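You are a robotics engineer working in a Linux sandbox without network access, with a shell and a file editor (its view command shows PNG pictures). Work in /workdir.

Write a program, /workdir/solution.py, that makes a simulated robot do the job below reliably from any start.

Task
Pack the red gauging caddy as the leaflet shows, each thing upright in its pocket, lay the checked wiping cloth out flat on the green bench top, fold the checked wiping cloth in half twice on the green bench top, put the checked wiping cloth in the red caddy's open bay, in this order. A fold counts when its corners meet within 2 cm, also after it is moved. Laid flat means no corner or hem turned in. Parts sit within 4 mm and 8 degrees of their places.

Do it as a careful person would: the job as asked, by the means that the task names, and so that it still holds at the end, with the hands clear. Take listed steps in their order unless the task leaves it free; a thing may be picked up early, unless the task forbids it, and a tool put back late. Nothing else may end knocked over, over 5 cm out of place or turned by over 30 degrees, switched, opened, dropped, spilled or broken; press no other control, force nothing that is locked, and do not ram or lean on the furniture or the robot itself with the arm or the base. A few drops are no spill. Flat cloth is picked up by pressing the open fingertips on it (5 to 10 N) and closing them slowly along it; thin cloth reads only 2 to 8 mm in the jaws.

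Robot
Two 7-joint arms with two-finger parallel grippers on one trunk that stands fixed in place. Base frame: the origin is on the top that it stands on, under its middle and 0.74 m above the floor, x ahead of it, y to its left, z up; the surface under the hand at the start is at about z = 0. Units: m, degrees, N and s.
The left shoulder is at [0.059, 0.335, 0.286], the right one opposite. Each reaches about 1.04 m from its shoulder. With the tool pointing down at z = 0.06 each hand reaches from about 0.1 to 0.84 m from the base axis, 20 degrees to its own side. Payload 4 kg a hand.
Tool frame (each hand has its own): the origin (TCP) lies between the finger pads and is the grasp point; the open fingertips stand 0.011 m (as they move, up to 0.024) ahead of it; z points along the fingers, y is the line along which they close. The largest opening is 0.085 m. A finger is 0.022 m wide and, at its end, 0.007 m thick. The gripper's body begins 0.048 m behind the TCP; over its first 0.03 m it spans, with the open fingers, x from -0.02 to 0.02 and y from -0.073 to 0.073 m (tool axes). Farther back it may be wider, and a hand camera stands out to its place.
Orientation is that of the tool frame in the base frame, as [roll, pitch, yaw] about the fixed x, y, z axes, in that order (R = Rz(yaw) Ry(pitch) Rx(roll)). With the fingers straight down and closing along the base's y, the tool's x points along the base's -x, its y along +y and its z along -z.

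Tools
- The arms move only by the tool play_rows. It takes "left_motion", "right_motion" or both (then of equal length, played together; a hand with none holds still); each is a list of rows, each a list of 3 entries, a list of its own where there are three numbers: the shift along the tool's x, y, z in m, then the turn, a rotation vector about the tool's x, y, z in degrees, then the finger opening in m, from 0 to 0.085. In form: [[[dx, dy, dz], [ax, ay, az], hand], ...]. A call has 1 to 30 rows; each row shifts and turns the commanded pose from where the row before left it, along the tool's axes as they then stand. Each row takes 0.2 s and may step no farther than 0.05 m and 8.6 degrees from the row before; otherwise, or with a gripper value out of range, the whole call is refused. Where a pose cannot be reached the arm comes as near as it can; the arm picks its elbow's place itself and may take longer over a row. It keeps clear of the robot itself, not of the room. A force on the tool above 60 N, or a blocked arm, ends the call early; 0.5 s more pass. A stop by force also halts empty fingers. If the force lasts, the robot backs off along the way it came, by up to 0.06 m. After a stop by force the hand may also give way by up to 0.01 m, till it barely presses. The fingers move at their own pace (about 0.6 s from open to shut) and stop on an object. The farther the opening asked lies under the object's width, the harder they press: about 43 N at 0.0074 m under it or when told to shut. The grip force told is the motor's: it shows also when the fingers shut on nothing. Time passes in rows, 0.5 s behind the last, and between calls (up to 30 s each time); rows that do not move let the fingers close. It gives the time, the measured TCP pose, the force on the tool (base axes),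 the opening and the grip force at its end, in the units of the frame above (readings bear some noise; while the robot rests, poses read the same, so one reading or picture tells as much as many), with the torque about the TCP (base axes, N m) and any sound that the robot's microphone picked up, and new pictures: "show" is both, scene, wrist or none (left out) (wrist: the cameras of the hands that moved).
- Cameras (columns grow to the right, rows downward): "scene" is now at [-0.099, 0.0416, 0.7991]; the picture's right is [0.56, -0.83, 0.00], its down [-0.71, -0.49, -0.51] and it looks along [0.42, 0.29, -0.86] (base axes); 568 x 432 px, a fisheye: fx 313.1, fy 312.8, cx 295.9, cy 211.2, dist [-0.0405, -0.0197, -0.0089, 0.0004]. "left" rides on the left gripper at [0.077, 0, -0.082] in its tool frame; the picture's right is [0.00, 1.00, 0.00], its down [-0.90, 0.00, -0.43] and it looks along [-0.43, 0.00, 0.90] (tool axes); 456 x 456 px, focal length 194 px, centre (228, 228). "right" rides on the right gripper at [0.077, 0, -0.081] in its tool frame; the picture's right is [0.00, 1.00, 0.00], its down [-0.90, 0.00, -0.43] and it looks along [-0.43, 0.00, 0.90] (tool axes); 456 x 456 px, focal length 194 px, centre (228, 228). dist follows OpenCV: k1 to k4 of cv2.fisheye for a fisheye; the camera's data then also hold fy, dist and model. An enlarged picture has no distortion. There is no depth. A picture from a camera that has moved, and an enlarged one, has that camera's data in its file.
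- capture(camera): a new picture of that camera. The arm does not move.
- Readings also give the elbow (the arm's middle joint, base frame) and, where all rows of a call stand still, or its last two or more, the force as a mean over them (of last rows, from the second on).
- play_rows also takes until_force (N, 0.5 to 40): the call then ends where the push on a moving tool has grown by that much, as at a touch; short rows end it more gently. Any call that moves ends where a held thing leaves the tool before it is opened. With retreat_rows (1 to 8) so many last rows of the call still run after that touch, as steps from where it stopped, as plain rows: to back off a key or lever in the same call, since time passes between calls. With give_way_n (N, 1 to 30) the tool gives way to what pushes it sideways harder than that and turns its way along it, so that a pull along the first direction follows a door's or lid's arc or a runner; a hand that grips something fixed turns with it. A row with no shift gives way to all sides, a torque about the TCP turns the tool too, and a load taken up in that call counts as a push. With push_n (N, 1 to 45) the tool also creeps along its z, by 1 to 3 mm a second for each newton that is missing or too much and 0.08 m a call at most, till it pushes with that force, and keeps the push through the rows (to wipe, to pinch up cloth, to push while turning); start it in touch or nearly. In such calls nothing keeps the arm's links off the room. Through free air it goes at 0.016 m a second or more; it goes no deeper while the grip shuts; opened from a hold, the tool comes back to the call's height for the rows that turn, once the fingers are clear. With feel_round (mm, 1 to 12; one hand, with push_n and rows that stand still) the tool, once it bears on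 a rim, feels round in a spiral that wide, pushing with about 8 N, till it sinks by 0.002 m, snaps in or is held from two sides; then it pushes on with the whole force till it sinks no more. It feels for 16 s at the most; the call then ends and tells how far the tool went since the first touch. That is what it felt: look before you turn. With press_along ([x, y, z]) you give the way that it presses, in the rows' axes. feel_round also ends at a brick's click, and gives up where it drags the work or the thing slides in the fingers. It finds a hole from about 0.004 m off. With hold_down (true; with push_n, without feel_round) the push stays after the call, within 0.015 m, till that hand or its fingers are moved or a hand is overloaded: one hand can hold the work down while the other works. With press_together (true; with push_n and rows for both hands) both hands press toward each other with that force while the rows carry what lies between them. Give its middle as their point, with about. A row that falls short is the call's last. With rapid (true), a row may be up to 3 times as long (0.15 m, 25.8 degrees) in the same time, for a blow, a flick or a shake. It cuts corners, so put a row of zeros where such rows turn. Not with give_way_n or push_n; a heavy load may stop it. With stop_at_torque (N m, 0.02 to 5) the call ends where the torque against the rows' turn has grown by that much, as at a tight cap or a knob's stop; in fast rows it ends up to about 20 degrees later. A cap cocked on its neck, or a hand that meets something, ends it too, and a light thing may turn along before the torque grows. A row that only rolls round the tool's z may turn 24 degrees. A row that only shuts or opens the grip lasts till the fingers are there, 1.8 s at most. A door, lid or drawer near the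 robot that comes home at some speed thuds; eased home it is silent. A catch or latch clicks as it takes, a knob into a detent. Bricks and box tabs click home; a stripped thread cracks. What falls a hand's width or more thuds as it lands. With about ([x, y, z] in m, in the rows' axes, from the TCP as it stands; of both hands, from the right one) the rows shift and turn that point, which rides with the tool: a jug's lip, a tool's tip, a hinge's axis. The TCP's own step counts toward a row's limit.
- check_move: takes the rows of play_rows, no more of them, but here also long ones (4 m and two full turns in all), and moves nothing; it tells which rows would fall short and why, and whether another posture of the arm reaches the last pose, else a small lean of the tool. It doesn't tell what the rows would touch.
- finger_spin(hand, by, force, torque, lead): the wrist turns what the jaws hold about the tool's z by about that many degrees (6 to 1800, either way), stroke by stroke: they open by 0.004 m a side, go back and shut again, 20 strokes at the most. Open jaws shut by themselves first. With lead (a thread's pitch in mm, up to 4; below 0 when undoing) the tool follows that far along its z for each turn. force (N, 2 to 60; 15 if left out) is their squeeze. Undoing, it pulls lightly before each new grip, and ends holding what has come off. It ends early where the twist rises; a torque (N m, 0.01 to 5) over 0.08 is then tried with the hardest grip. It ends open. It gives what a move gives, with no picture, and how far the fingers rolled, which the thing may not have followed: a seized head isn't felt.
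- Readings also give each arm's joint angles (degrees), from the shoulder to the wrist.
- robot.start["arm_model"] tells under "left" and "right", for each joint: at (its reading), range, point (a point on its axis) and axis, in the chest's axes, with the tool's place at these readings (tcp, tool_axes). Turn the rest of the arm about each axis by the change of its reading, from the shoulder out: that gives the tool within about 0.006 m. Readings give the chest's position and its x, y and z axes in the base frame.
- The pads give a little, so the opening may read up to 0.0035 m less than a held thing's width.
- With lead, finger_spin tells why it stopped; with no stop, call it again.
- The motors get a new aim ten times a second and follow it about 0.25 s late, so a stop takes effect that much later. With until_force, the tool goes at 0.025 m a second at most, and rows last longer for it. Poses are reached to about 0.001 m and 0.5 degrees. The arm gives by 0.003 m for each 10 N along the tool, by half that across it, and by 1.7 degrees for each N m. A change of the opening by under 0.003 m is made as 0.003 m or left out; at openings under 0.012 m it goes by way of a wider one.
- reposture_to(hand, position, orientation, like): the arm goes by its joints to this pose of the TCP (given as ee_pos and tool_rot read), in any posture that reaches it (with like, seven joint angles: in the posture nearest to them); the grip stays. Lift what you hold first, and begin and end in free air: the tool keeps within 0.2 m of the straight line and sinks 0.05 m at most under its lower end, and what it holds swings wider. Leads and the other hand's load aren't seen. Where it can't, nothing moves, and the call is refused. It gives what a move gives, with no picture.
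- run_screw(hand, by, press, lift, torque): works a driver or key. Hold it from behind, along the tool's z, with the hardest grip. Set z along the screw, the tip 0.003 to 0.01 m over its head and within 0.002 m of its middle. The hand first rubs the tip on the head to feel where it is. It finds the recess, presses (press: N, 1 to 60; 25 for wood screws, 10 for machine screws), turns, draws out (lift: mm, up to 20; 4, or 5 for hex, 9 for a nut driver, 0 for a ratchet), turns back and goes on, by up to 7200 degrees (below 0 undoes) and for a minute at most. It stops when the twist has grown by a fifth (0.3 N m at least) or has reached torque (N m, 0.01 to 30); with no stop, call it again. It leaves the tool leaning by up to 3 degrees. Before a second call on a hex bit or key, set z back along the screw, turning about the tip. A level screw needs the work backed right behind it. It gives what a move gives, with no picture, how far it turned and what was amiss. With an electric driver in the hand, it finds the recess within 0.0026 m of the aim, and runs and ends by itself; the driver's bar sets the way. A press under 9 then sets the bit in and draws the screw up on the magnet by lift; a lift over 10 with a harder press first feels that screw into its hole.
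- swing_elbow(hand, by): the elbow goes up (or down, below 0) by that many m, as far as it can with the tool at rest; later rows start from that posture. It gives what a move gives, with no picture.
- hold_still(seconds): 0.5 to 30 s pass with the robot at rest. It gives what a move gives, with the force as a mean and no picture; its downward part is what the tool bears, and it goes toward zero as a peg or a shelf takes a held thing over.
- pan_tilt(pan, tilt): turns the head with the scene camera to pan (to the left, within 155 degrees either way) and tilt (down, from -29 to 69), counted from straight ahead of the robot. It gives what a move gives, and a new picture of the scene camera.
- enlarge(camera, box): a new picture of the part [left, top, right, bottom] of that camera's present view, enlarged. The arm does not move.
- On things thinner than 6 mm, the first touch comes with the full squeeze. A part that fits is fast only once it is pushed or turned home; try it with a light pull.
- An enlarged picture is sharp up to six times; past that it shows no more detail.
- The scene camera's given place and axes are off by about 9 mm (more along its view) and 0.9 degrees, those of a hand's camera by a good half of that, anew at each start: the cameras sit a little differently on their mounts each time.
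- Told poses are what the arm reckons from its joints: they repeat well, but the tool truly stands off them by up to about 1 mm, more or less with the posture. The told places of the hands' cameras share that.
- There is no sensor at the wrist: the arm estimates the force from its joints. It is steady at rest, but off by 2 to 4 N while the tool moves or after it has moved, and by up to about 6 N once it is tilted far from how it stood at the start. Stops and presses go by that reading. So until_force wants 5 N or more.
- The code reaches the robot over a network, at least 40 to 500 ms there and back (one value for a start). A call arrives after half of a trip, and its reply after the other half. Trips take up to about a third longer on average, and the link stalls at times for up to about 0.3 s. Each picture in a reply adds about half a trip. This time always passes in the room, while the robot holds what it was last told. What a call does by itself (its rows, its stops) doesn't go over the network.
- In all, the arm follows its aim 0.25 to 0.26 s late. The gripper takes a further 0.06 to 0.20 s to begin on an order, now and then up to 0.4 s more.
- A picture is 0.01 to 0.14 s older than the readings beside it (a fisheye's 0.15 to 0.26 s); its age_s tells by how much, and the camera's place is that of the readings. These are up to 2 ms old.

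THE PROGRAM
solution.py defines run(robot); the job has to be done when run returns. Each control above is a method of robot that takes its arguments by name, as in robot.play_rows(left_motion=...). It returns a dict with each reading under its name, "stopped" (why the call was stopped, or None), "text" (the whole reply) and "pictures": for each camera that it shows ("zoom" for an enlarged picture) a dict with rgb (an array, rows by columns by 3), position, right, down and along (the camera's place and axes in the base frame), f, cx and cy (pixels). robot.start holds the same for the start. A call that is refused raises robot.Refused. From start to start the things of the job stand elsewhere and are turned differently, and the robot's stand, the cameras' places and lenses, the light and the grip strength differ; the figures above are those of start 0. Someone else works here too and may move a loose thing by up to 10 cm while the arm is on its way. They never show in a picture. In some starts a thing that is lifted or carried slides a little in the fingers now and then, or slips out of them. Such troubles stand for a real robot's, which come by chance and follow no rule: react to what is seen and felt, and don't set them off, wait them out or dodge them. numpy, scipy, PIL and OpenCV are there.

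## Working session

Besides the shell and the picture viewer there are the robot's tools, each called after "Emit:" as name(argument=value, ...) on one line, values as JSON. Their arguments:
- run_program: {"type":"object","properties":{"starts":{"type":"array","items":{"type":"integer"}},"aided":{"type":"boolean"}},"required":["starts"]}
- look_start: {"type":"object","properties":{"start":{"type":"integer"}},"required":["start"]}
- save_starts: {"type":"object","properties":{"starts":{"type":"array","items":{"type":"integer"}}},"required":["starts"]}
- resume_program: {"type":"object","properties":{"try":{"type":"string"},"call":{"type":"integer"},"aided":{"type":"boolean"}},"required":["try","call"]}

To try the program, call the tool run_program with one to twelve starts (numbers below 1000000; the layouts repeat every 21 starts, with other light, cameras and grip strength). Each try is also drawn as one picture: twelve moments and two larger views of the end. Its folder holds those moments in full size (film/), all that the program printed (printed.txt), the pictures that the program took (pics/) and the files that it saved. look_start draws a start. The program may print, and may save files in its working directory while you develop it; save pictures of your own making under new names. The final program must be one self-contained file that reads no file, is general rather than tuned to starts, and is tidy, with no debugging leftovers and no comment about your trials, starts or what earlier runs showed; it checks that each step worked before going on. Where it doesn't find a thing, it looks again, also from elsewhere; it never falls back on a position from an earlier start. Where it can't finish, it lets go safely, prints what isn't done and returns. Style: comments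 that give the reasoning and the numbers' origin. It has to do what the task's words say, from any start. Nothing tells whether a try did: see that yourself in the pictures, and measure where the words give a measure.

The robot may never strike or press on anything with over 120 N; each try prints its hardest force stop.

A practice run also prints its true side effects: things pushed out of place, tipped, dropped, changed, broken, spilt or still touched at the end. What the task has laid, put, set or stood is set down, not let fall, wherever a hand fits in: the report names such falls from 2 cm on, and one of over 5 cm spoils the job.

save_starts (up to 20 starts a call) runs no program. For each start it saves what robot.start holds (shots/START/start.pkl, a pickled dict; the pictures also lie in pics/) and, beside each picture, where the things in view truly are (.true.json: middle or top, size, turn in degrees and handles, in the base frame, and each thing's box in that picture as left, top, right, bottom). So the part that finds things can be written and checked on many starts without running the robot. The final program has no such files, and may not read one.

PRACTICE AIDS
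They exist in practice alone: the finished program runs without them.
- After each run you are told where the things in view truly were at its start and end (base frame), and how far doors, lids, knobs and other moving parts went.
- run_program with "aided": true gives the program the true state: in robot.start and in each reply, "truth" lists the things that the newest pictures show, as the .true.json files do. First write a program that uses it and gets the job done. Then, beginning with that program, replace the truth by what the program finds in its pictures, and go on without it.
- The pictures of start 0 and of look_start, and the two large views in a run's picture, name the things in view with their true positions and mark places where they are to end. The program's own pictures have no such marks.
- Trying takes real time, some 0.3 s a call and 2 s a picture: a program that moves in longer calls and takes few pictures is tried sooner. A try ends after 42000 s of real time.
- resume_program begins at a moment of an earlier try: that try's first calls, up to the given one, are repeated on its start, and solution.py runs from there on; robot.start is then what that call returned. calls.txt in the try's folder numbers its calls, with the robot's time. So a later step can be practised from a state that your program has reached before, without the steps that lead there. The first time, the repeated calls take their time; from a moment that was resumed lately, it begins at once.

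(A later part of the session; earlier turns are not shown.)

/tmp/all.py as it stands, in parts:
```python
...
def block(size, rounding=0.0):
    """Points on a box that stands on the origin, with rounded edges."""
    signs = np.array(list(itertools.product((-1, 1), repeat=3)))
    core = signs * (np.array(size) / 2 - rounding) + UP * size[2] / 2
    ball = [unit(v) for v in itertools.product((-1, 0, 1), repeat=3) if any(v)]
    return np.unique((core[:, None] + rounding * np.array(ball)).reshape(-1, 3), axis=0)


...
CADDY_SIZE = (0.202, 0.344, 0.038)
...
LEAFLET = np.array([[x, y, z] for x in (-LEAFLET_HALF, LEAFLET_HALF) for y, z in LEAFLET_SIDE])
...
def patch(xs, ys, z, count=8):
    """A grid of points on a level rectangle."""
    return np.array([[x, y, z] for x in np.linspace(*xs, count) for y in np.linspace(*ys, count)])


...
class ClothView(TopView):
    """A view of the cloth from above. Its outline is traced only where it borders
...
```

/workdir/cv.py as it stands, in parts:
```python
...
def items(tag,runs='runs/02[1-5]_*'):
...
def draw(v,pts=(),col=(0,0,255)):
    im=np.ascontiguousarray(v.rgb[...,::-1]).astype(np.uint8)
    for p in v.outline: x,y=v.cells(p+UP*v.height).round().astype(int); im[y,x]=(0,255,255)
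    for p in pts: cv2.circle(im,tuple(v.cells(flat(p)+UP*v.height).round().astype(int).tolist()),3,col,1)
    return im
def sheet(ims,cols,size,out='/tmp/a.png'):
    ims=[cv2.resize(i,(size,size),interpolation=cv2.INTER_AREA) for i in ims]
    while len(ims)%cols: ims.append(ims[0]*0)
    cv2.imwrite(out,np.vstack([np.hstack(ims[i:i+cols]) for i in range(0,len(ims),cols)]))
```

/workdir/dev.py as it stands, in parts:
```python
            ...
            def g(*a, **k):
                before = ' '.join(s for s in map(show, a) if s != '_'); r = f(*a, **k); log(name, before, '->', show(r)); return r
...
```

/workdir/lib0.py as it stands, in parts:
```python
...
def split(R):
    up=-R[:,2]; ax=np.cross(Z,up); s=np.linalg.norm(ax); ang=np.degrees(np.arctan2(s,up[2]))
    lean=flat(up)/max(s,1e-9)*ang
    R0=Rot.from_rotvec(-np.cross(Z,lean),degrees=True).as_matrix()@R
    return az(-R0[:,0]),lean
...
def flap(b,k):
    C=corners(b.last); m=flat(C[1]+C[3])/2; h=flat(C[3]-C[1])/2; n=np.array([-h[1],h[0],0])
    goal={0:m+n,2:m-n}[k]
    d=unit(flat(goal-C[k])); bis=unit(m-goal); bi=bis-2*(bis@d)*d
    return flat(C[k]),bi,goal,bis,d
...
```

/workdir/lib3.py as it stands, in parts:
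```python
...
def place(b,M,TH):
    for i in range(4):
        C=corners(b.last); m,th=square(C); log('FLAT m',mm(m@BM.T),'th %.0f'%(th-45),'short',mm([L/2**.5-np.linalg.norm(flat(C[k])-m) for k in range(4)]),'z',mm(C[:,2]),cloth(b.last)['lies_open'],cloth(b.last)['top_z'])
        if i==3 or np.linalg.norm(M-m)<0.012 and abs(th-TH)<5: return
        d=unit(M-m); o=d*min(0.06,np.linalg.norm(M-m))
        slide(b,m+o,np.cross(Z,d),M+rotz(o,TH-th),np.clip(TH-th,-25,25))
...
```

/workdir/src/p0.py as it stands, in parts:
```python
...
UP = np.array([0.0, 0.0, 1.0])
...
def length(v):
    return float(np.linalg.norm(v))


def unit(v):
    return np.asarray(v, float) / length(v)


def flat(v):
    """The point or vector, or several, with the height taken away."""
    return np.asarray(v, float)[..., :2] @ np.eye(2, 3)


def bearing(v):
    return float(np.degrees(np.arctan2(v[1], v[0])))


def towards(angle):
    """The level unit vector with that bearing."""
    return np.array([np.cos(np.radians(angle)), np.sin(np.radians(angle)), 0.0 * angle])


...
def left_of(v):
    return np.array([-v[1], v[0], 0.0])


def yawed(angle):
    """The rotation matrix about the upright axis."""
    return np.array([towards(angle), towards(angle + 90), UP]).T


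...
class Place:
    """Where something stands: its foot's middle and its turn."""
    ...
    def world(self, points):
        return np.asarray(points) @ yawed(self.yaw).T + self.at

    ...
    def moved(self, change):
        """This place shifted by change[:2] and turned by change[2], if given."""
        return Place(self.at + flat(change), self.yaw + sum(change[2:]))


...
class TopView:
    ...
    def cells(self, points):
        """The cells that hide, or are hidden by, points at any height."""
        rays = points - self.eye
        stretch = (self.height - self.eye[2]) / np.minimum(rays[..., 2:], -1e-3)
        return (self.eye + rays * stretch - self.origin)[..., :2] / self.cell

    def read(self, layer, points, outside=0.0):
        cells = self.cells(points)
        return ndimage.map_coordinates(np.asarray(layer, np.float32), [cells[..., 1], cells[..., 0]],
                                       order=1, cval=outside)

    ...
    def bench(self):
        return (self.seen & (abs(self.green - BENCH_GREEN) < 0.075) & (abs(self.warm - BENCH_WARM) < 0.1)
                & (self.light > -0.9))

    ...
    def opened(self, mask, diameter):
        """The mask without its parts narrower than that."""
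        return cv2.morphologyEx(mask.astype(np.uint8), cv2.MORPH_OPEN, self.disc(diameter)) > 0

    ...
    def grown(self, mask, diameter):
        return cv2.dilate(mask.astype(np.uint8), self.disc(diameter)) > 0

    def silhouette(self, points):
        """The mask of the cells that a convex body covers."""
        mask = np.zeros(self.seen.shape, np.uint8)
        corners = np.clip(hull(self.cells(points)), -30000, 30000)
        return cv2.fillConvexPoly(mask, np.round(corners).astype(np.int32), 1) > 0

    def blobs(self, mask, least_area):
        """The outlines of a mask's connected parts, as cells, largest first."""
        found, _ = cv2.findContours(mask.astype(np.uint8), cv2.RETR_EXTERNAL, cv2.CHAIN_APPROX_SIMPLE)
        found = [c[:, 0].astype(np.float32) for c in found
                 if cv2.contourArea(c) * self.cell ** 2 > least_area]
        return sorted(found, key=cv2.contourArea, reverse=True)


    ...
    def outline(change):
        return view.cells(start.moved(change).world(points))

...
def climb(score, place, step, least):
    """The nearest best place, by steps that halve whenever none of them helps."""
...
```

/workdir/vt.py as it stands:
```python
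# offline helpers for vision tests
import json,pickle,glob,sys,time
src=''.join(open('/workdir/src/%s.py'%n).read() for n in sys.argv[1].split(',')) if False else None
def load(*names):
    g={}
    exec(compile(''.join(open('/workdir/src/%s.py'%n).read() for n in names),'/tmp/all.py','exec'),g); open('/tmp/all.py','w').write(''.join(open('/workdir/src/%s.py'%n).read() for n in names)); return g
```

```bash
cd /workdir; grep -n "class Bot" -A45 lib1.py lib0.py | cut -c1-240 | head -90; grep -n "^def go2" -A12 lib*.py | cut -c1-240; grep -n "^def ori" -A4 lib*.py | cut -c1-240; cat cv.py; ls runs | tail -30 | tr '\n' ' '
```

```text
lib0.py:24:class Bot:
lib0.py-25-    def __init__(s,robot): s.r=robot; s.last=robot.start; s.g={'left':0.085,'right':0.085}; s.t0=time.time()
lib0.py-26-    def pose(s,h): return np.array(s.last[h+'_ee_pos']),Rm(s.last[h+'_tool_rot'])
lib0.py-27-    def rows(s,h,way,step=0.045,turn=8.3):
lib0.py-28-        p,R=s.pose(h); out=[]
lib0.py-29-        for q,Q,g in way:
lib0.py-30-            q=np.array(q,float); Q=R if Q is None else Q; g=s.g[h] if g is None else g; s.g[h]=g
lib0.py-31-            (a,la),(b,lb)=split(R),split(Q)
lib0.py-32-            da=rel(h,q,b)-rel(h,p,a)+(az(q-BASE[h])-az(p-BASE[h])+180)%360-180
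lib0.py-33-            n=max(1,int(np.ceil(max(np.linalg.norm(q-p)/step,1.03*np.hypot(da,np.linalg.norm(lb-la))/turn))))
lib0.py-34-            for i in range(1,n+1):
lib0.py-35-                N=ori(a+da*i/n,la+(lb-la)*i/n)
lib0.py-36-                out.append([(R.T@(q-p)/n).tolist(),Rot.from_matrix(R.T@N).as_rotvec(degrees=True).tolist(),float(g)]); R=N
lib0.py-37-            p=q
lib0.py-38-        return out
lib0.py-39-    def go(s,h,way,step=0.045,turn=8.3,**k):
lib0.py-40-        rows=s.rows(h,way,step,turn)
lib0.py-41-        for i in range(0,len(rows),30):
lib0.py-42-            kk=dict(k)
lib0.py-43-            if i+30<len(rows): kk.pop('show',None)
lib0.py-44-            s.last=s.r.play_rows(**{h+'_motion':rows[i:i+30]},**kk)
lib0.py-45-            if s.last['stopped']: (k.get('until_force') or log('STOP',s.last['stopped'])); break
lib0.py-46-        p,R=s.pose(h)
lib0.py-47-        if not k.get('until_force') and np.linalg.norm(p-way[-1][0])>0.008: log(h,'SHORT at',p,'err',np.round(p-way[-1][0],4),'q',s.last[h+'_joint angles'])
lib0.py-48-        return s.last
lib0.py-49-def cloth(r):
lib0.py-50-    for t in r.get('truth',[]):
lib0.py-51-        if 'cloth' in t['name']: return t
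lib0.py-52-def corners(r): return np.array(cloth(r)['own_corners'])
lib0.py-53-def head(p,d,near=180,h='left'):
lib0.py-54-    """heading with the closing line along d; near: wished heading relative to the azimuth"""
lib0.py-55-    c=[az(d)-90,az(d)+90]
lib0.py-56-    return min(c,key=lambda a:abs(rel(h,p,a)-near))
lib0.py-57-def say(b,tag):
lib0.py-58-    t=cloth(b.last); C=np.array(t['own_corners'])@BM.T
lib0.py-59-    log('%-7s t=%.0f real=%.0f w=%.1f'%(tag,b.last['t'],time.time()-b.t0,b.last['left_grip_width']*1000),' '.join('%d,%d,%d'%tuple(c) for c in np.round(C*1000)),t['lies_open'],t['top_z'])
lib0.py-60-def shot(b,box=(128,170,328,370)): b.r.enlarge(camera='left',box=list(box))
lib0.py-61-def pinch(b,p,R,w=0.03,n=6,st=0.004,z0=0.06,pics=False):
lib0.py-62-    p=flat(p); ax=R[:,2]
lib0.py-63-    b.go('left',[(p-ax*(z0+0.02),R,w),(p-ax*(tip(w)+0.007),R,w)])
lib0.py-64-    b.go('left',[(p-ax*(tip(w)-0.006),R,w)],until_force=5.0)
lib0.py-65-    z=b.pose('left')[0][2]
lib0.py-66-    if pics: shot(b)
lib0.py-67-    ws=list(np.arange(w-st,0.011,-st))+[0]
lib0.py-68-    r=b.last=b.r.play_rows(left_motion=[[[0,0,0],[0,0,0],w]]*3+[[[0,0,0],[0,0,0],float(x)] for x in ws],push_n=n)
lib0.py-69-    b.g['left']=0
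lib3.py:1:def go2(b,wl,wr,step=0.02,**k):
lib3.py-2-    P={h:b.pose(h) for h in('left','right')}; out={'left':[],'right':[]}
lib3.py-3-    for a,c in zip(wl,wr):
lib3.py-4-        W={'left':a,'right':c}
lib3.py-5-        n=max(1,*[int(np.ceil(max(np.linalg.norm(W[h][0]-P[h][0])/step,Rot.from_matrix(P[h][1].T@W[h][1]).magnitude()/np.radians(8)))) for h in W])
lib3.py-6-        for h in W:
lib3.py-7-            (p,R),(q,Q,g)=P[h],W[h]; rv=Rot.from_matrix(R.T@Q).as_rotvec()/n; b.g[h]=g
lib3.py-8-            for i in range(n): out[h].append([(R.T@(q-p)/n).tolist(),np.degrees(rv).tolist(),float(g)]); R=R@Rot.from_rotvec(rv).as_matrix()
lib3.py-9-            P[h]=(q,Q)
lib3.py-10-    for i in range(0,len(out['left']),30):
lib3.py-11-        b.last=b.r.play_rows(left_motion=out['left'][i:i+30],right_motion=out['right'][i:i+30],**k)
lib3.py-12-        if b.last['stopped']: log('STOP2',b.last['stopped']); break
lib3.py-13-    for h in P:
lib0.py:15:def ori(psi,lean=(0,0,0)):
lib0.py-16-    """lean: horizontal vector, degrees, toward which the body leans"""
lib0.py-17-    return Rot.from_rotvec(np.cross(Z,lean),degrees=True).as_matrix()@Rot.from_euler('z',psi,degrees=True).as_matrix()@np.diag([-1.,1,-1])
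lib0.py-18-def split(R):
lib0.py-19-    up=-R[:,2]; ax=np.cross(Z,up); s=np.linalg.norm(ax); ang=np.degrees(np.arctan2(s,up[2]))
# offline cloth data (runs 021-025): pictures roughly calibrated by a shift
from vt import *
globals().update(load('p0','p1','p2','p3','p4')); np.set_printoptions(precision=1,suppress=True,linewidth=200)
LF={}
for d in glob.glob('shots/*'):
    LF[int(d[6:])%21]=[t for t in json.load(open(d+'/pics/000_scene.true.json'))['things'] if t['name']=='leaflet'][0]
def items(tag,runs='runs/02[1-5]_*'):
    for dirn in sorted(glob.glob(runs)):
        for l in open(dirn+'/data.jsonl'):
            d=json.loads(l)
            if 'cloth' in d and d['file'].endswith('_'+tag+'.png'):
                data=dict(d['cam']); data['rgb']=cv2.imread(dirn+'/'+d['file'])[:,:,::-1]
                lf=LF[int(dirn.split('start')[1])%21]
                room=Room(Bench(45,-.24,1.24,-.42,.272),Place(np.array([.269,.375,0]),45),Place(flat(lf['centre']),lf['yaw']+180))
                C=np.array(d['cloth']['own_corners'])
                yield dirn[5:].replace('start',''),Picture(data,np.eye(3),np.zeros(6)),room,C,d['cloth']
def draw(v,pts=(),col=(0,0,255)):
    im=np.ascontiguousarray(v.rgb[...,::-1]).astype(np.uint8)
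    for p in v.outline: x,y=v.cells(p+UP*v.height).round().astype(int); im[y,x]=(0,255,255)
    for p in pts: cv2.circle(im,tuple(v.cells(flat(p)+UP*v.height).round().astype(int).tolist()),3,col,1)
    return im
def sheet(ims,cols,size,out='/tmp/a.png'):
    ims=[cv2.resize(i,(size,size),interpolation=cv2.INTER_AREA) for i in ims]
    while len(ims)%cols: ims.append(ims[0]*0)
    cv2.imwrite(out,np.vstack([np.hstack(ims[i:i+cols]) for i in range(0,len(ims),cols)]))
024_start39 024_start40 024_start41 024_start42 024_start43 024_start44 025_start45 025_start46 025_start47 025_start48 025_start49 025_start50 025_start51 025_start52 025_start53 025_start54 025_start55 025_start56 026_start57 026_start58 026_start59 026_start60 026_start61 026_start62 026_start63 026_start64 026_start65 026_start66 026_start67 026_start68 
```

```bash
cd /workdir; cat vt.py | head -30; cat > /tmp/s1.py <<'E'
import sys; sys.path.insert(0,'/workdir')
from cv import *
ims=[]
for tag in 'start slid flap2 stroked towed flat strip edge f2 over bay'.split():
    for name,pic,room,C,t in items(tag,'runs/025_start4[7]'):
        c=flat(t['centre'])
        v=ClothView(pic,c,room,half=.26)
        im=draw(v,C); cv2.putText(im,tag,(10,30),0,1,(0,0,0),2)
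        for k in range(4): cv2.putText(im,str(k),tuple(v.cells(flat(C[k])+UP*.003).round().astype(int).tolist()),0,.7,(0,0,255),2)
        ims.append(im); break
sheet(ims,4,400)
E
python /tmp/s1.py
```

```text
# offline helpers for vision tests
import json,pickle,glob,sys,time
src=''.join(open('/workdir/src/%s.py'%n).read() for n in sys.argv[1].split(',')) if False else None
def load(*names):
    g={}
    exec(compile(''.join(open('/workdir/src/%s.py'%n).read() for n in names),'/tmp/all.py','exec'),g); open('/tmp/all.py','w').write(''.join(open('/workdir/src/%s.py'%n).read() for n in names)); return g
```

View /tmp/a.png

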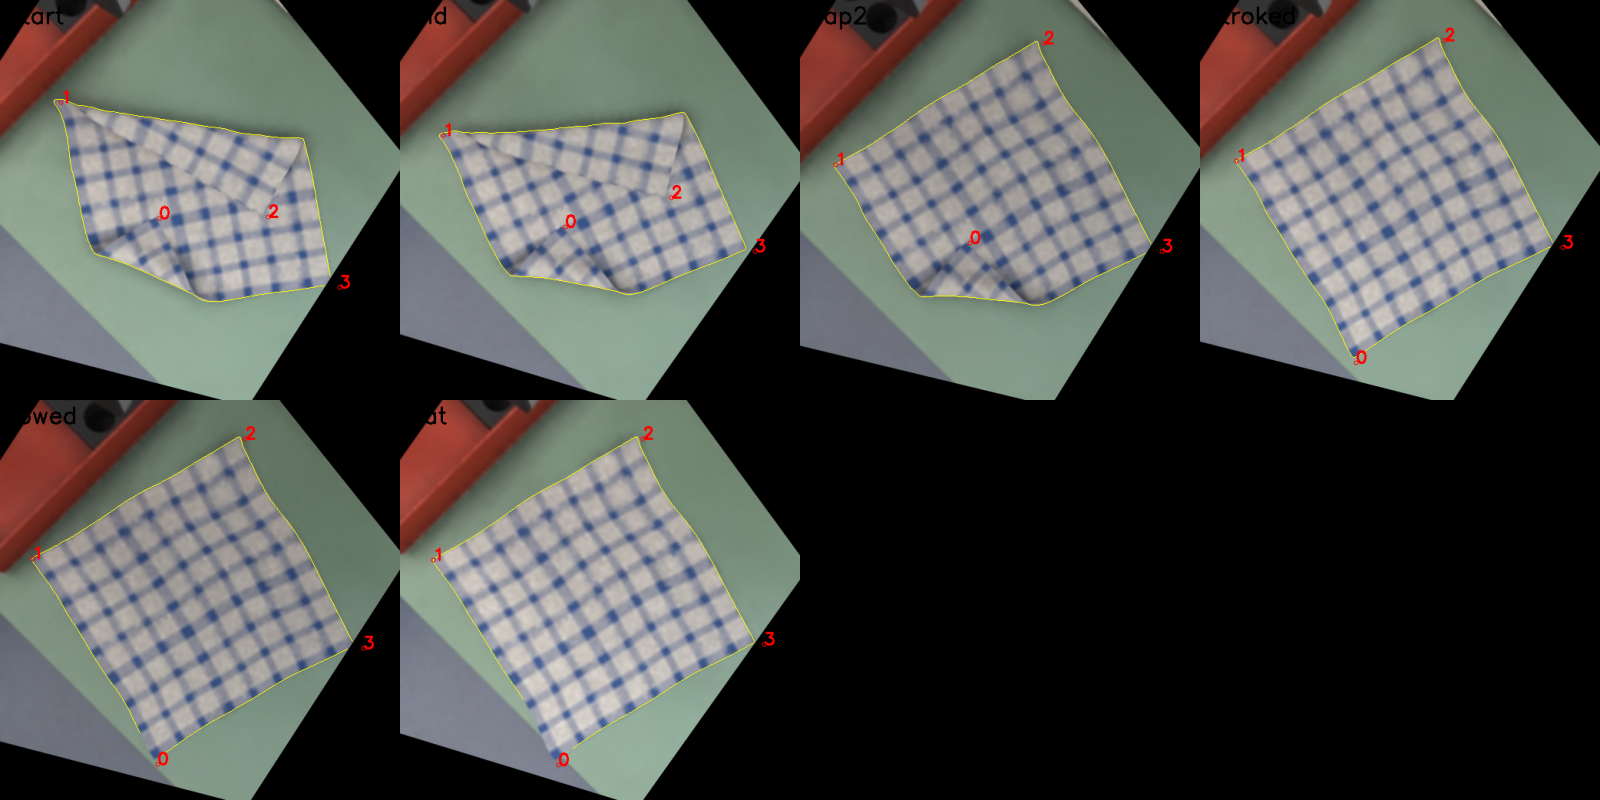

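```bash
cd /workdir; cat > /tmp/s1.py <<'E'
import sys; sys.path.insert(0,'/workdir')
from cv import *
ims=[]
names=[n for n,*_ in items('bay','runs/025_*')]; print(names)
for nm in names[:3]:
  for tag in 'strip edge f2 over bay'.split():
    for name,pic,room,C,t in items(tag,'runs/'+nm.replace('_','_start')):
        c=flat(t['centre'])
        v=ClothView(pic,c,room,half=.2)
        im=draw(v,C); cv2.putText(im,tag,(10,30),0,1,(0,0,0),2)
        for k in range(4): cv2.putText(im,str(k),tuple(v.cells(flat(C[k])+UP*.003).round().astype(int).tolist()),0,.7,(0,0,255),2)
        ims.append(im); break
sheet(ims,5,340)
E
python /tmp/s1.py
```

```text
['025_45', '025_46', '025_48', '025_50', '025_52', '025_53', '025_54', '025_55', '025_56']
```

View /tmp/a.png

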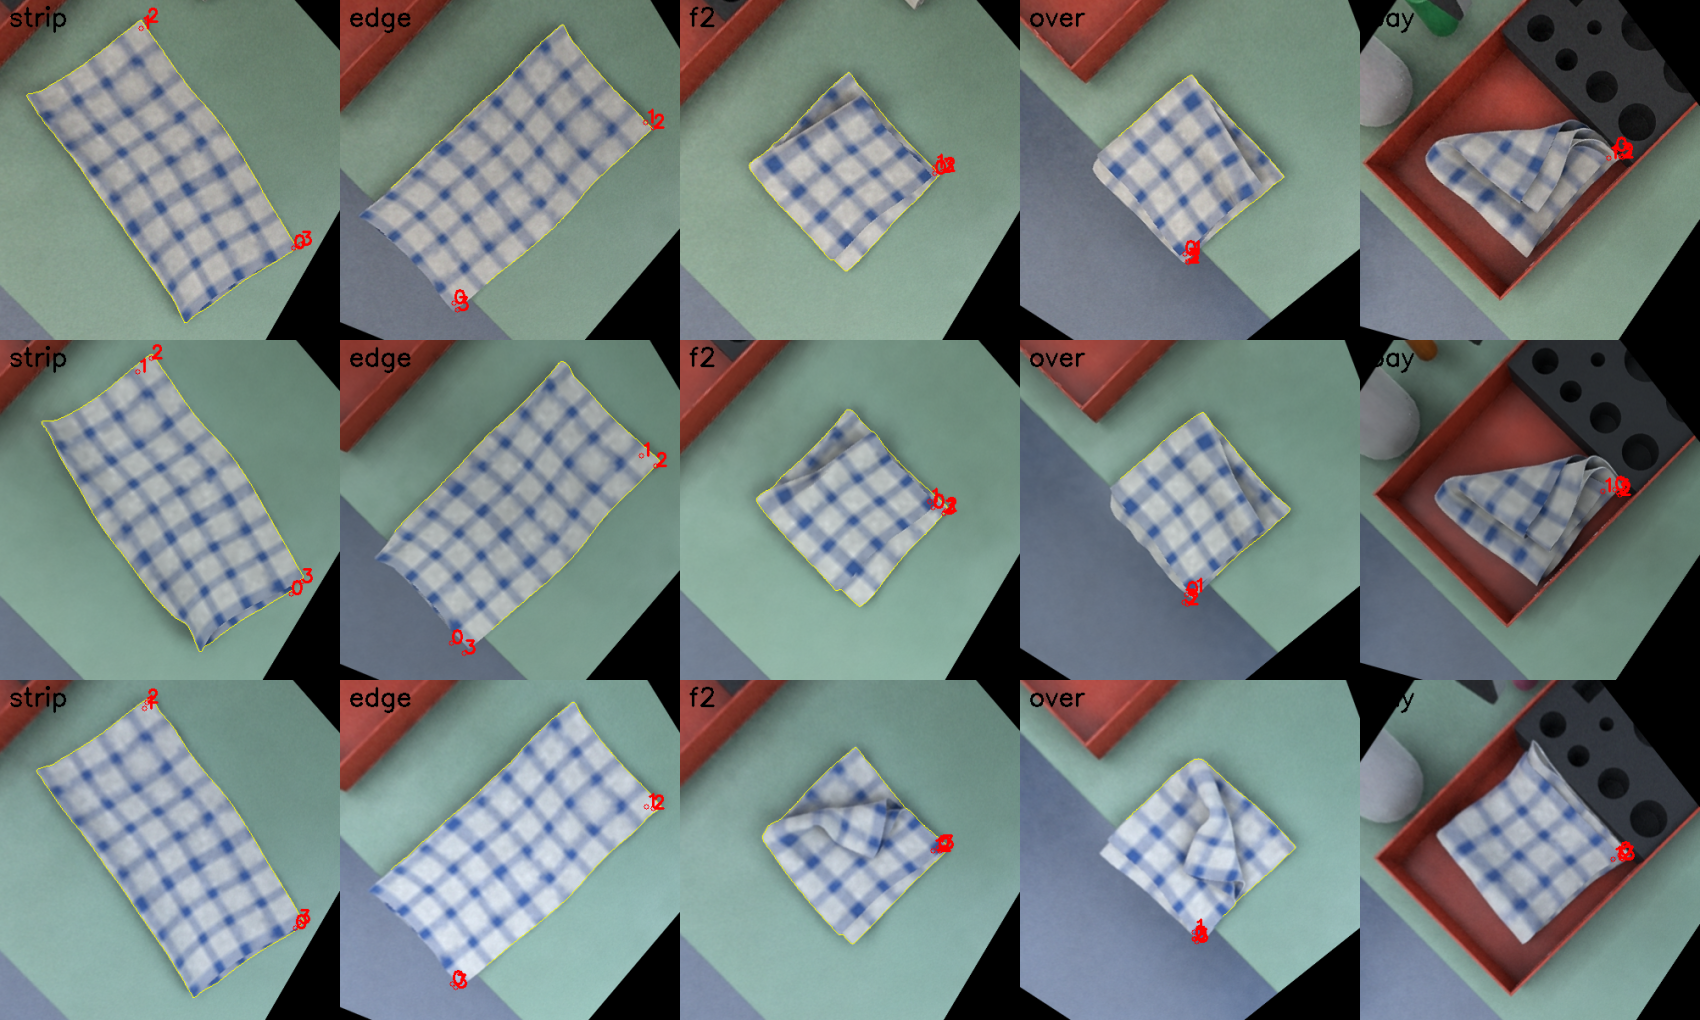

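```bash
cd /workdir; grep -h "^TRY" runs/02[1-5]_*/log.txt | awk '{print $2,$3,$4,$5,$7,$9,$11,$12}' | sort | uniq -c | sort -k1 -n -r | head -50; grep -h "^STROKE" runs/02[3-5]_*/log.txt | cut -c1-70 | tr '\n' ';' | cut -c1-2500; echo; cat runs/025_start48/log.txt | cut -c1-200
```

```text
      5 2 (12, 14, 32) 2.4 31 2 True
      4 2 (12, 14, 32) 2.3 30 1 True
      3 2 (12, 14, 32) 2.4 32 1 True
      3 2 (12, 14, 32) 2.4 30 1 True
      2 2 (12, 14, 32) 2.9 30 1 True
      2 2 (12, 14, 32) 2.8 31 2 True
      2 2 (12, 14, 32) 2.5 31 2 True
      2 2 (12, 14, 32) 2.5 31 1 True
      2 2 (12, 14, 32) 2.3 31 2 True
      1 2 (14, 16, 36) 3.5 32 0 True
      1 2 (12, 14, 32) 6.7 28 2 False
      1 2 (12, 14, 32) 5.8 30 3 False
      1 2 (12, 14, 32) 4.5 29 4 False
      1 2 (12, 14, 32) 3.2 32 0 True
      1 2 (12, 14, 32) 3.2 30 1 True
      1 2 (12, 14, 32) 2.9 29 3 True
      1 2 (12, 14, 32) 2.8 40 4 True
      1 2 (12, 14, 32) 2.8 32 2 True
      1 2 (12, 14, 32) 2.8 31 0 True
      1 2 (12, 14, 32) 2.6 32 1 True
      1 2 (12, 14, 32) 2.6 31 1 True
      1 2 (12, 14, 32) 2.5 30 2 True
      1 2 (12, 14, 32) 2.5 30 1 True
      1 2 (12, 14, 32) 2.4 33 2 True
      1 2 (12, 14, 32) 2.4 32 2 True
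      1 2 (12, 14, 32) 2.4 31 3 True
      1 2 (12, 14, 32) 2.4 31 1 True
      1 2 (12, 14, 32) 2.4 30 0 True
      1 2 (12, 14, 32) 2.4 29 1 True
      1 2 (12, 14, 32) 2.4 29 0 True
      1 2 (12, 14, 32) 2.3 39 2 True
      1 2 (12, 14, 32) 2.3 34 2 True
      1 2 (12, 14, 32) 2.3 33 2 True
      1 2 (12, 14, 32) 2.3 32 2 True
      1 2 (12, 14, 32) 2.3 32 1 True
      1 2 (12, 14, 32) 2.3 31 3 True
      1 2 (12, 14, 32) 2.3 31 1 True
      1 2 (12, 14, 32) 2.3 30 4 True
      1 2 (12, 14, 32) 2.3 30 0 True
      1 2 (12, 14, 32) 2.0 40 1 True
      1 2 (12, 14, 32) 1.7 31 1 True
      1 2 (12, 14, 32) 1.6 17 1 True
      1 2 (12, 12, 30) 4.5 32 0 False
      1 2 (12, 12, 30) 3.2 33 1 True
      1 2 (12, 12, 30) 2.7 33 1 True
      1 0 (14, 16, 36) -48 0 -34 False
      1 0 (14, 16, 36) -39 0 28 False
      1 0 (14, 16, 36) -107 0 17 False
      1 0 (12, 14, 32) -77 0 -9 False
      1 0 (12, 14, 32) -46 0 -20 False
STROKE 0 0.008 D 169 -> err 9 z 1 open 0.97 moved 1;STROKE 0 0.008 D 170 -> err 8 z 1 open 0.97 moved 0;STROKE 0 0.008 D 173 -> err 10 z 1 open 0.98 moved 0;STROKE 0 0.008 D 169 -> err 8 z 1 open 0.98 moved 0;STROKE 0 0.008 D 170 -> err 9 z 1 open 0.98 moved 5;STROKE 0 0.008 D 171 -> err 10 z 1 open 0.98 moved 0;STROKE 0 0.008 D 172 -> err 11 z 1 open 0.98 moved 0;STROKE 0 0.008 D 170 -> err 9 z 1 open 0.98 moved 1;STROKE 0 0.008 D 167 -> err 8 z 1 open 0.97 moved 2;STROKE 0 0.008 D 170 -> err 9 z 1 open 0.97 moved 0;STROKE 0 0.008 D 171 -> err 10 z 1 open 0.97 moved 0;STROKE 0 0.008 D 172 -> err 6 z 1 open 0.98 moved 20;STROKE 0 0.008 D 173 -> err 10 z 2 open 0.98 moved 0;STROKE 0 0.008 D 169 -> err 9 z 1 open 0.98 moved 1;STROKE 0 0.008 D 170 -> err 9 z 1 open 0.97 moved 0;STROKE 0 0.008 D 171 -> err 8 z 1 open 0.97 moved 1;STROKE 0 0.008 D 170 -> err 6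 z 1 open 0.97 moved 0;STROKE 0 0.008 D 170 -> err 9 z 1 open 0.97 moved 16;STROKE 0 0.008 D 168 -> err 9 z 1 open 0.97 moved 0;STROKE 0 0.008 D 170 -> err 10 z 1 open 0.98 moved 7;STROKE 0 0.008 D 169 -> err 10 z 1 open 0.97 moved 0;STROKE 0 0.008 D 170 -> err 9 z 3 open 0.98 moved 3;STROKE 0 0.008 D 170 -> err 10 z 2 open 0.98 moved 0;STROKE 0 0.008 D 171 -> err 8 z 1 open 0.98 moved 0;STROKE 0 0.008 D 173 -> err 10 z 1 open 0.99 moved 0;STROKE 0 0.008 D 170 -> err 7 z 1 open 0.98 moved 9;STROKE 0 0.008 D 172 -> err 9 z 1 open 0.98 moved 0;STROKE 0 0.008 D 170 -> err 11 z 1 open 0.98 moved 0;STROKE 0 0.008 D 169 -> err 8 z 1 open 0.97 moved 0;STROKE 0 0.008 D 170 -> err 8 z 1 open 0.98 moved 0;STROKE 0 0.008 D 170 -> err 9 z 1 open 0.97 moved 0;STROKE 0 0.008 D 170 -> err 8 z 1 open 0.98 moved 0;STROKE 0 0.008 D 171 -> err 8 z 1 open 0.98 moved 3;STROKE 0 0.008 D 171 -> err 7 z 1 open 0.98 moved 1;STROKE 0 0.008 D 170 -> err 9 z 1 open 0.97 moved 0;STROKE 0 0.008 D 171 -> err 11 z 1 open 0.98 moved 1;

VAR w 0.04 shift 0.002 a 0.05 off 0.035 diag -0.035
  grab w 32 touch 1.6 -> 2.9 mm 
TRY 2 (12, 14, 32) g 2.9 z 29 mv 3 True
ironed  t=52 real=500 w=70.5 774,126,2 587,204,1 620,-111,11 931,-71,1 0.9 0.026
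FLAP 2 err -75,-6,11 open 0.9
STROKE 0 0.008 D 170 -> err 11 z 1 open 0.98 moved 0
TOW 1 d13 445 d02 440 0.99
FLAT m 740,77,0 th 6 short 5,-1,1,2 z 1,1,10,1 0.99 0.011
FLAT m 785,85,0 th 6 short 5,1,3,2 z 1,1,11,1 0.99 0.012
POST [91.6, 38.0, 27.2, 86.7, -10.2, 20.1, -11.6]
  mids 156,-1,-156,1 hems 312 315
  M1 pr 647,69,0 lean 41
  landed -1.1 0.4 0,0,-1 0,0,0 [0.7, -0.9, 1.3] [1.5, 1.1, 1.4]
  nips 3.1 2.3 [0.0, 0.7, 2.9] [-0.2, -1.1, 1.8] None
hang   abs 953,-8,15 955,-31,18 650,-93,16 645,-59,11
M0 2-1:7,-5,9 3-0:6,-2,3 0.51 0.026
M1 2-1:6,-4,10 3-0:7,-3,3 0.52 0.017
STRIP off 46,-93,0 err 80 len 315
   2-1:6,-4,10 3-0:7,-3,3 0.52 0.017
STRIP off 3,-1,0 err -3 len 312
   2-1:7,-5,9 3-0:6,0,1 0.52 0.017
  held length 29
strip  abs 808,313,-7 813,313,1 829,-1,9 822,3,1
  faces 2.3 F [-7.9, 5.2, -0.3]
held   abs 806,317,2 812,315,6 829,-1,9 822,3,1
apex   abs 812,155,152 821,148,143 828,-2,9 822,1,1
end    max 45 | 0,0,42 4,-8,33 6,-23,8 0,-18,1 | open 0.26 top 43
F2     max 12 | 0,0,7 4,-4,4 4,1,3 -2,6,1 | open 0.26 top 43
F2     abs 824,-4,7 828,-8,4 828,-4,3 822,2,1
slid   max 12 | 0,0,4 4,1,-4 -1,1,-6 -6,-5,-5 | open 0.26 top 43
slid   abs 789,311,4 793,312,-4 788,312,-6 783,306,-5
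  faces 3.9 F [-3.7, 5.3, -0.9]
held   max 14 | 0,0,16 4,4,8 1,4,6 -6,-3,3 | open 0.26 top 43
hang   max 22 | 0,0,244 8,9,249 4,12,248 -1,22,241 | open 0.09 top 250
over   max 21 | 0,0,208 7,8,214 3,11,213 -2,21,206 | open 0.09 top 215
wall   max 15 | 0,0,148 5,5,153 1,7,152 -4,14,145 | open 0.13 top 154
down   max 12 | 0,0,36 6,6,42 2,8,45 -4,10,39 | open 0.22 top 51
BAY    max 12 | 0,0,15 6,1,17 4,1,19 -2,9,16 | open 0.25 top 43
BAY    abs 534,49,15 540,49,17 538,50,19 532,58,16
outline ['387,46,41', '540,49,17', '524,204,8', '375,184,17']
```

```bash
cd /workdir; grep -c PLOUGH runs/02[1-5]_*/log.txt | grep -v ":0"; cat > src/p4.py <<'E'


# ---------------------------------------------------------------- seeing the cloth

# The cloth is a square with eight checks to a side. Of two opposite hems one runs
# along the outer edge of a blue stripe, whose middle lies STRIPE from it.
SIDE, CHECK, STRIPE = 0.316, 0.0395, 0.0065
CORNERS = np.array([[1, 1, 0], [-1, 1, 0], [-1, -1, 0], [1, -1, 0]])
# Its outline when flat, folded once and folded twice.
SHEET, STRIP, PACKET = (SIDE, SIDE), (SIDE, 0.163), (0.163, 0.163)


def fit_line(points, along, tolerance):
    """A point and the direction of the line that most points lie on; `along` is a first guess."""
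    middle = np.median(points, 0)
    for softness in (8, 4, 2, 1, 1):
        weight = 1 / (1 + ((points - middle) @ left_of(along) / (tolerance * softness)) ** 2) ** 2
        middle = weight @ points / weight.sum()
        x, y = (points - middle) @ along, (points - middle) @ left_of(along)
        along = unit(along + left_of(along) * (weight @ (x * y)) / (weight @ (x * x) + 1e-9))
    return middle, along


def mirrored(vectors, along):
    """Level vectors mirrored about a direction."""
    normal = left_of(along)
    return vectors - 2 * np.multiply.outer(vectors @ normal, normal)


@dataclass
class Flap:
    """A corner that is turned in: where its tip lies and where it belongs, and at
    both places the directions of its longer and its shorter hem."""
    tip: np.ndarray
    hems: np.ndarray
    home: np.ndarray
    home_hems: np.ndarray

    @property
    def reach(self):
        return length(self.home - self.tip)


class ClothView(TopView):
    """A view of the cloth from above. Its outline is traced only where it borders
    on the bench top: the floor and the leaflet are too like it in colour."""

    def __init__(self, picture, centre, room, half=0.3, cell=0.001):
        super().__init__(picture, centre, half, cell, height=0.003)
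        box = block(CADDY_SIZE) + 0.003 * np.sign(block(CADDY_SIZE))
        hidden = self.silhouette(room.caddy.world(box)) | self.grown(self.silhouette(room.leaflet.world(LEAFLET)), 0.02)
        self.top = self.seen & (self.green > 0.065) & (self.warm < 0.12) & (self.light > -1.3)
        plain = self.seen & ~hidden & (self.green <= 0.065) & (self.warm < 0.15) & (self.light > -1.3)
        plain &= self.grid @ room.bench.v < room.bench.edge - 0.003
        self.blue = -self.warm
        self.mask = np.zeros_like(plain)
        # The cloth is the patch with stripes, which make its blueness vary.
        for blob in self.blobs(self.opened(plain, 0.008), 0.004):
            inside = cv2.fillPoly(np.zeros(plain.shape, np.uint8), [blob.astype(np.int32)], 1) > 0
            if self.blue[inside].std() > 0.04:
                self.mask = plain & self.grown(inside, 0.008)
                break
        self.area = self.mask.sum() * cell ** 2
        self.outline = flat(self.grid[self.mask & self.grown(self.top, 2 * cell)])

    def beyond(self, place, size):
        """How far each point of the outline lies outside a rectangle."""
        return (abs(place.local(self.outline))[:, :2] - np.array(size) / 2).max(1)

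    def rectangle(self, size, yaws):
        """The rectangle that holds the whole outline and has most of it on its sides."""
        def score(place):
            out = self.beyond(place, size)
            return np.mean(1 / (1 + (out / 0.003) ** 2) - np.clip(out - 0.003, 0, 0.03) * 100)

        starts = []
        for yaw in yaws:
            local = (self.outline @ yawed(yaw))[:, :2]
            ends = np.array([local.min(0) + np.array(size) / 2, local.max(0) - np.array(size) / 2])
            starts += [Place(yawed(yaw) @ [x, y, 0], yaw) for x in ends[:, 0] for y in ends[:, 1]]
        return climb(score, max(starts, key=score), 0.004, 0.0005)[0]

    def shortfalls(self, place, size):
        """How far the cloth stays from each corner of a rectangle; a corner that
        hangs over the bench's edge or is hidden counts as reached."""
        bare = self.top[self.seen]
        points = flat(self.grid[self.seen][~bare])
        return np.array([np.linalg.norm(points - corner, axis=1).min() if self.read(self.seen, corner) else 0.0
                         for corner in place.world(CORNERS * [*size, 0] / 2)])

    def blue_sides(self, sheet):
        """For the sheet's x and y, 1 if the hem on the plus side is the blue one, else -1."""
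        local, sides = sheet.local(self.outline), []
        depths = np.arange(0.002, 0.002 + CHECK, 0.002)
        for axis in np.eye(3)[:2]:
            on_hem = abs(local @ axis) > SIDE / 2 - 0.005
            inward = -np.outer(np.sign(local[on_hem] @ axis), depths)
            blue = self.read(self.blue, sheet.world(local[on_hem, None] + inward[..., None] * axis))
            sides.append(-np.sign(((blue - blue.mean()) * np.sin(2 * np.pi * inward / CHECK)).sum()))
        return np.array(sides)

    def match(self, guess, points, sides, face=1):
        """Where a part of the cloth lies, by its checks, and how well they agree (up to 1).
        The points count from a corner or a hem's middle; face is -1 for the back."""
        wave = np.cos(2 * np.pi * (points[:, :2] + sides * STRIPE) / CHECK).sum(1)

        def score(place):
            blue = self.read(self.blue, place.world(points * [1, face, 1]))
            return np.corrcoef(wave, blue)[0, 1] if blue.std() > 0 else 0.0

        # A wider search could lock on to the next check.
        shifts = np.arange(-0.012, 0.013, 0.006)
        starts = [guess.moved(change) for change in itertools.product(shifts, shifts, (-6, 0, 6))]
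        return climb(score, max(starts, key=score), 0.003, 0.0003)

    def flaps(self, sheet):
        """The corners that are turned in. Each lies mirrored about the crease that
        cuts it off the sheet's square, and its own checks then tell exactly where."""
        inner = self.outline[self.beyond(sheet, SHEET) < -0.008]
        sides, found = self.blue_sides(sheet), []
        for corner, shortfall in zip(CORNERS, self.shortfalls(sheet, SHEET)):
            crease = inner[sheet.local(inner) @ corner > 0.02]
            if shortfall < 0.027 or len(crease) < 10:
                continue
            on, along = fit_line(crease, np.linalg.svd(crease - crease.mean(0))[2][0], 0.003)
            home = sheet.world(corner * SIDE / 2)
            outward = left_of(along) * np.sign((home - on) @ left_of(along))
            # The roll at the crease takes up some 0.006.
            tip = Place(on + mirrored(home - on, along) + outward * 0.006 + UP * 0.007,
                        bearing(mirrored(towards(sheet.yaw), along)))
            points = patch((0.004, 0.1), (0.004, 0.1), 0, 24) * -corner
            points = points[(Place(home, sheet.yaw).world(points) - on) @ outward > 0.015]
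            if len(points) > 60:
                better, agreement = self.match(tip, points, sides, -1)
                tip = better if agreement > 0.6 else tip
            hems = np.array(sorted(np.diag(-corner)[:2], key=lambda hem: abs(yawed(sheet.yaw) @ hem @ outward)))
            found.append(Flap(flat(tip.at), (hems * [1, -1, 1]) @ yawed(tip.yaw).T, home, hems @ yawed(sheet.yaw).T))
        return sorted(found, key=lambda flap: -flap.reach)
E
cat > /tmp/s2.py <<'E'
import sys; sys.path.insert(0,'/workdir')
from cv import *
tag=sys.argv[1]; ims=[]
_m=ClothView.match; AG=[]
def match(s,g,*a): r=_m(s,g,*a); AG.append((r[1],length(r[0].at-g.at)*1000,r[0].yaw-g.yaw)); return r
ClothView.match=match
for name,pic,room,C,t in items(tag,sys.argv[2]):
    t0=time.time(); v=ClothView(pic,flat(t['centre']),room); sh=v.rectangle(SHEET,45+np.arange(-25,65,3)); AG.clear(); F=v.flaps(sh)
    o=v.outline[(v.outline@unit(flat(C[1]-C[3]))).argmax()]; off=o-flat(C[1])
    print(name,'yaw %.0f'%(sh.yaw-45),'short',v.shortfalls(sh,SHEET)*1000,v.blue_sides(sh),'area %.2f'%(v.area/SIDE**2),[('%.0f'%(f.reach*1000),(sh.local(f.tip-off)-sh.local(min(flat(C),key=lambda c:length(c-f.tip))))[:2]*1000) for f in F],np.round(AG,2).tolist(),'%.1f'%(time.time()-t0))
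    im=draw(v,C+off)
    P=lambda p:tuple(v.cells(flat(p)+UP*.003).round().astype(int).tolist())
    for k in range(4): cv2.line(im,P(sh.world(CORNERS[k]*SIDE/2)),P(sh.world(CORNERS[k-1]*SIDE/2)),(255,255,255),1)
    for f in F:
        for h,c in zip(f.hems,((0,0,255),(255,0,255))): cv2.line(im,P(f.tip),P(f.tip+h*.07),c,1)
    ims.append(im[50:-50,50:-50])
sheet(ims[:6],3,520)
E
python /tmp/s2.py slid 'runs/02[45]_*' | cut -c1-230
```

```text
Traceback (most recent call last):
  File "/tmp/s2.py", line 8, in <module>
    t0=time.time(); v=ClothView(pic,flat(t['centre']),room); sh=v.rectangle(SHEET,45+np.arange(-25,65,3)); AG.clear(); F=v.flaps(sh)
                                                                                                                         ~~~~~~~^^^^
  File "/tmp/all.py", line 1445, in flaps
    for corner, shortfall in zip(CORNERS, self.shortfalls(sheet, SHEET)):
                                          ~~~~~~~~~~~~~~~^^^^^^^^^^^^^^
  File "/tmp/all.py", line 1412, in shortfalls
    return np.array([np.linalg.norm(points - corner, axis=1).min() if self.read(self.seen, corner) else 0.0
                                                                      ~~~~~~~~~^^^^^^^^^^^^^^^^^^^
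  File "/tmp/all.py", line 221, in read
    return ndimage.map_coordinates(np.asarray(layer, np.float32), [cells[..., 1], cells[..., 0]],
           ~~~~~~~~~~~~~~~~~~~~~~~^^^^^^^^^^^^^^^^^^^^^^^^^^^^^^^^^^^^^^^^^^^^^^^^^^^^^^^^^^^^^^^
RuntimeError: input and output rank must be > 0
```

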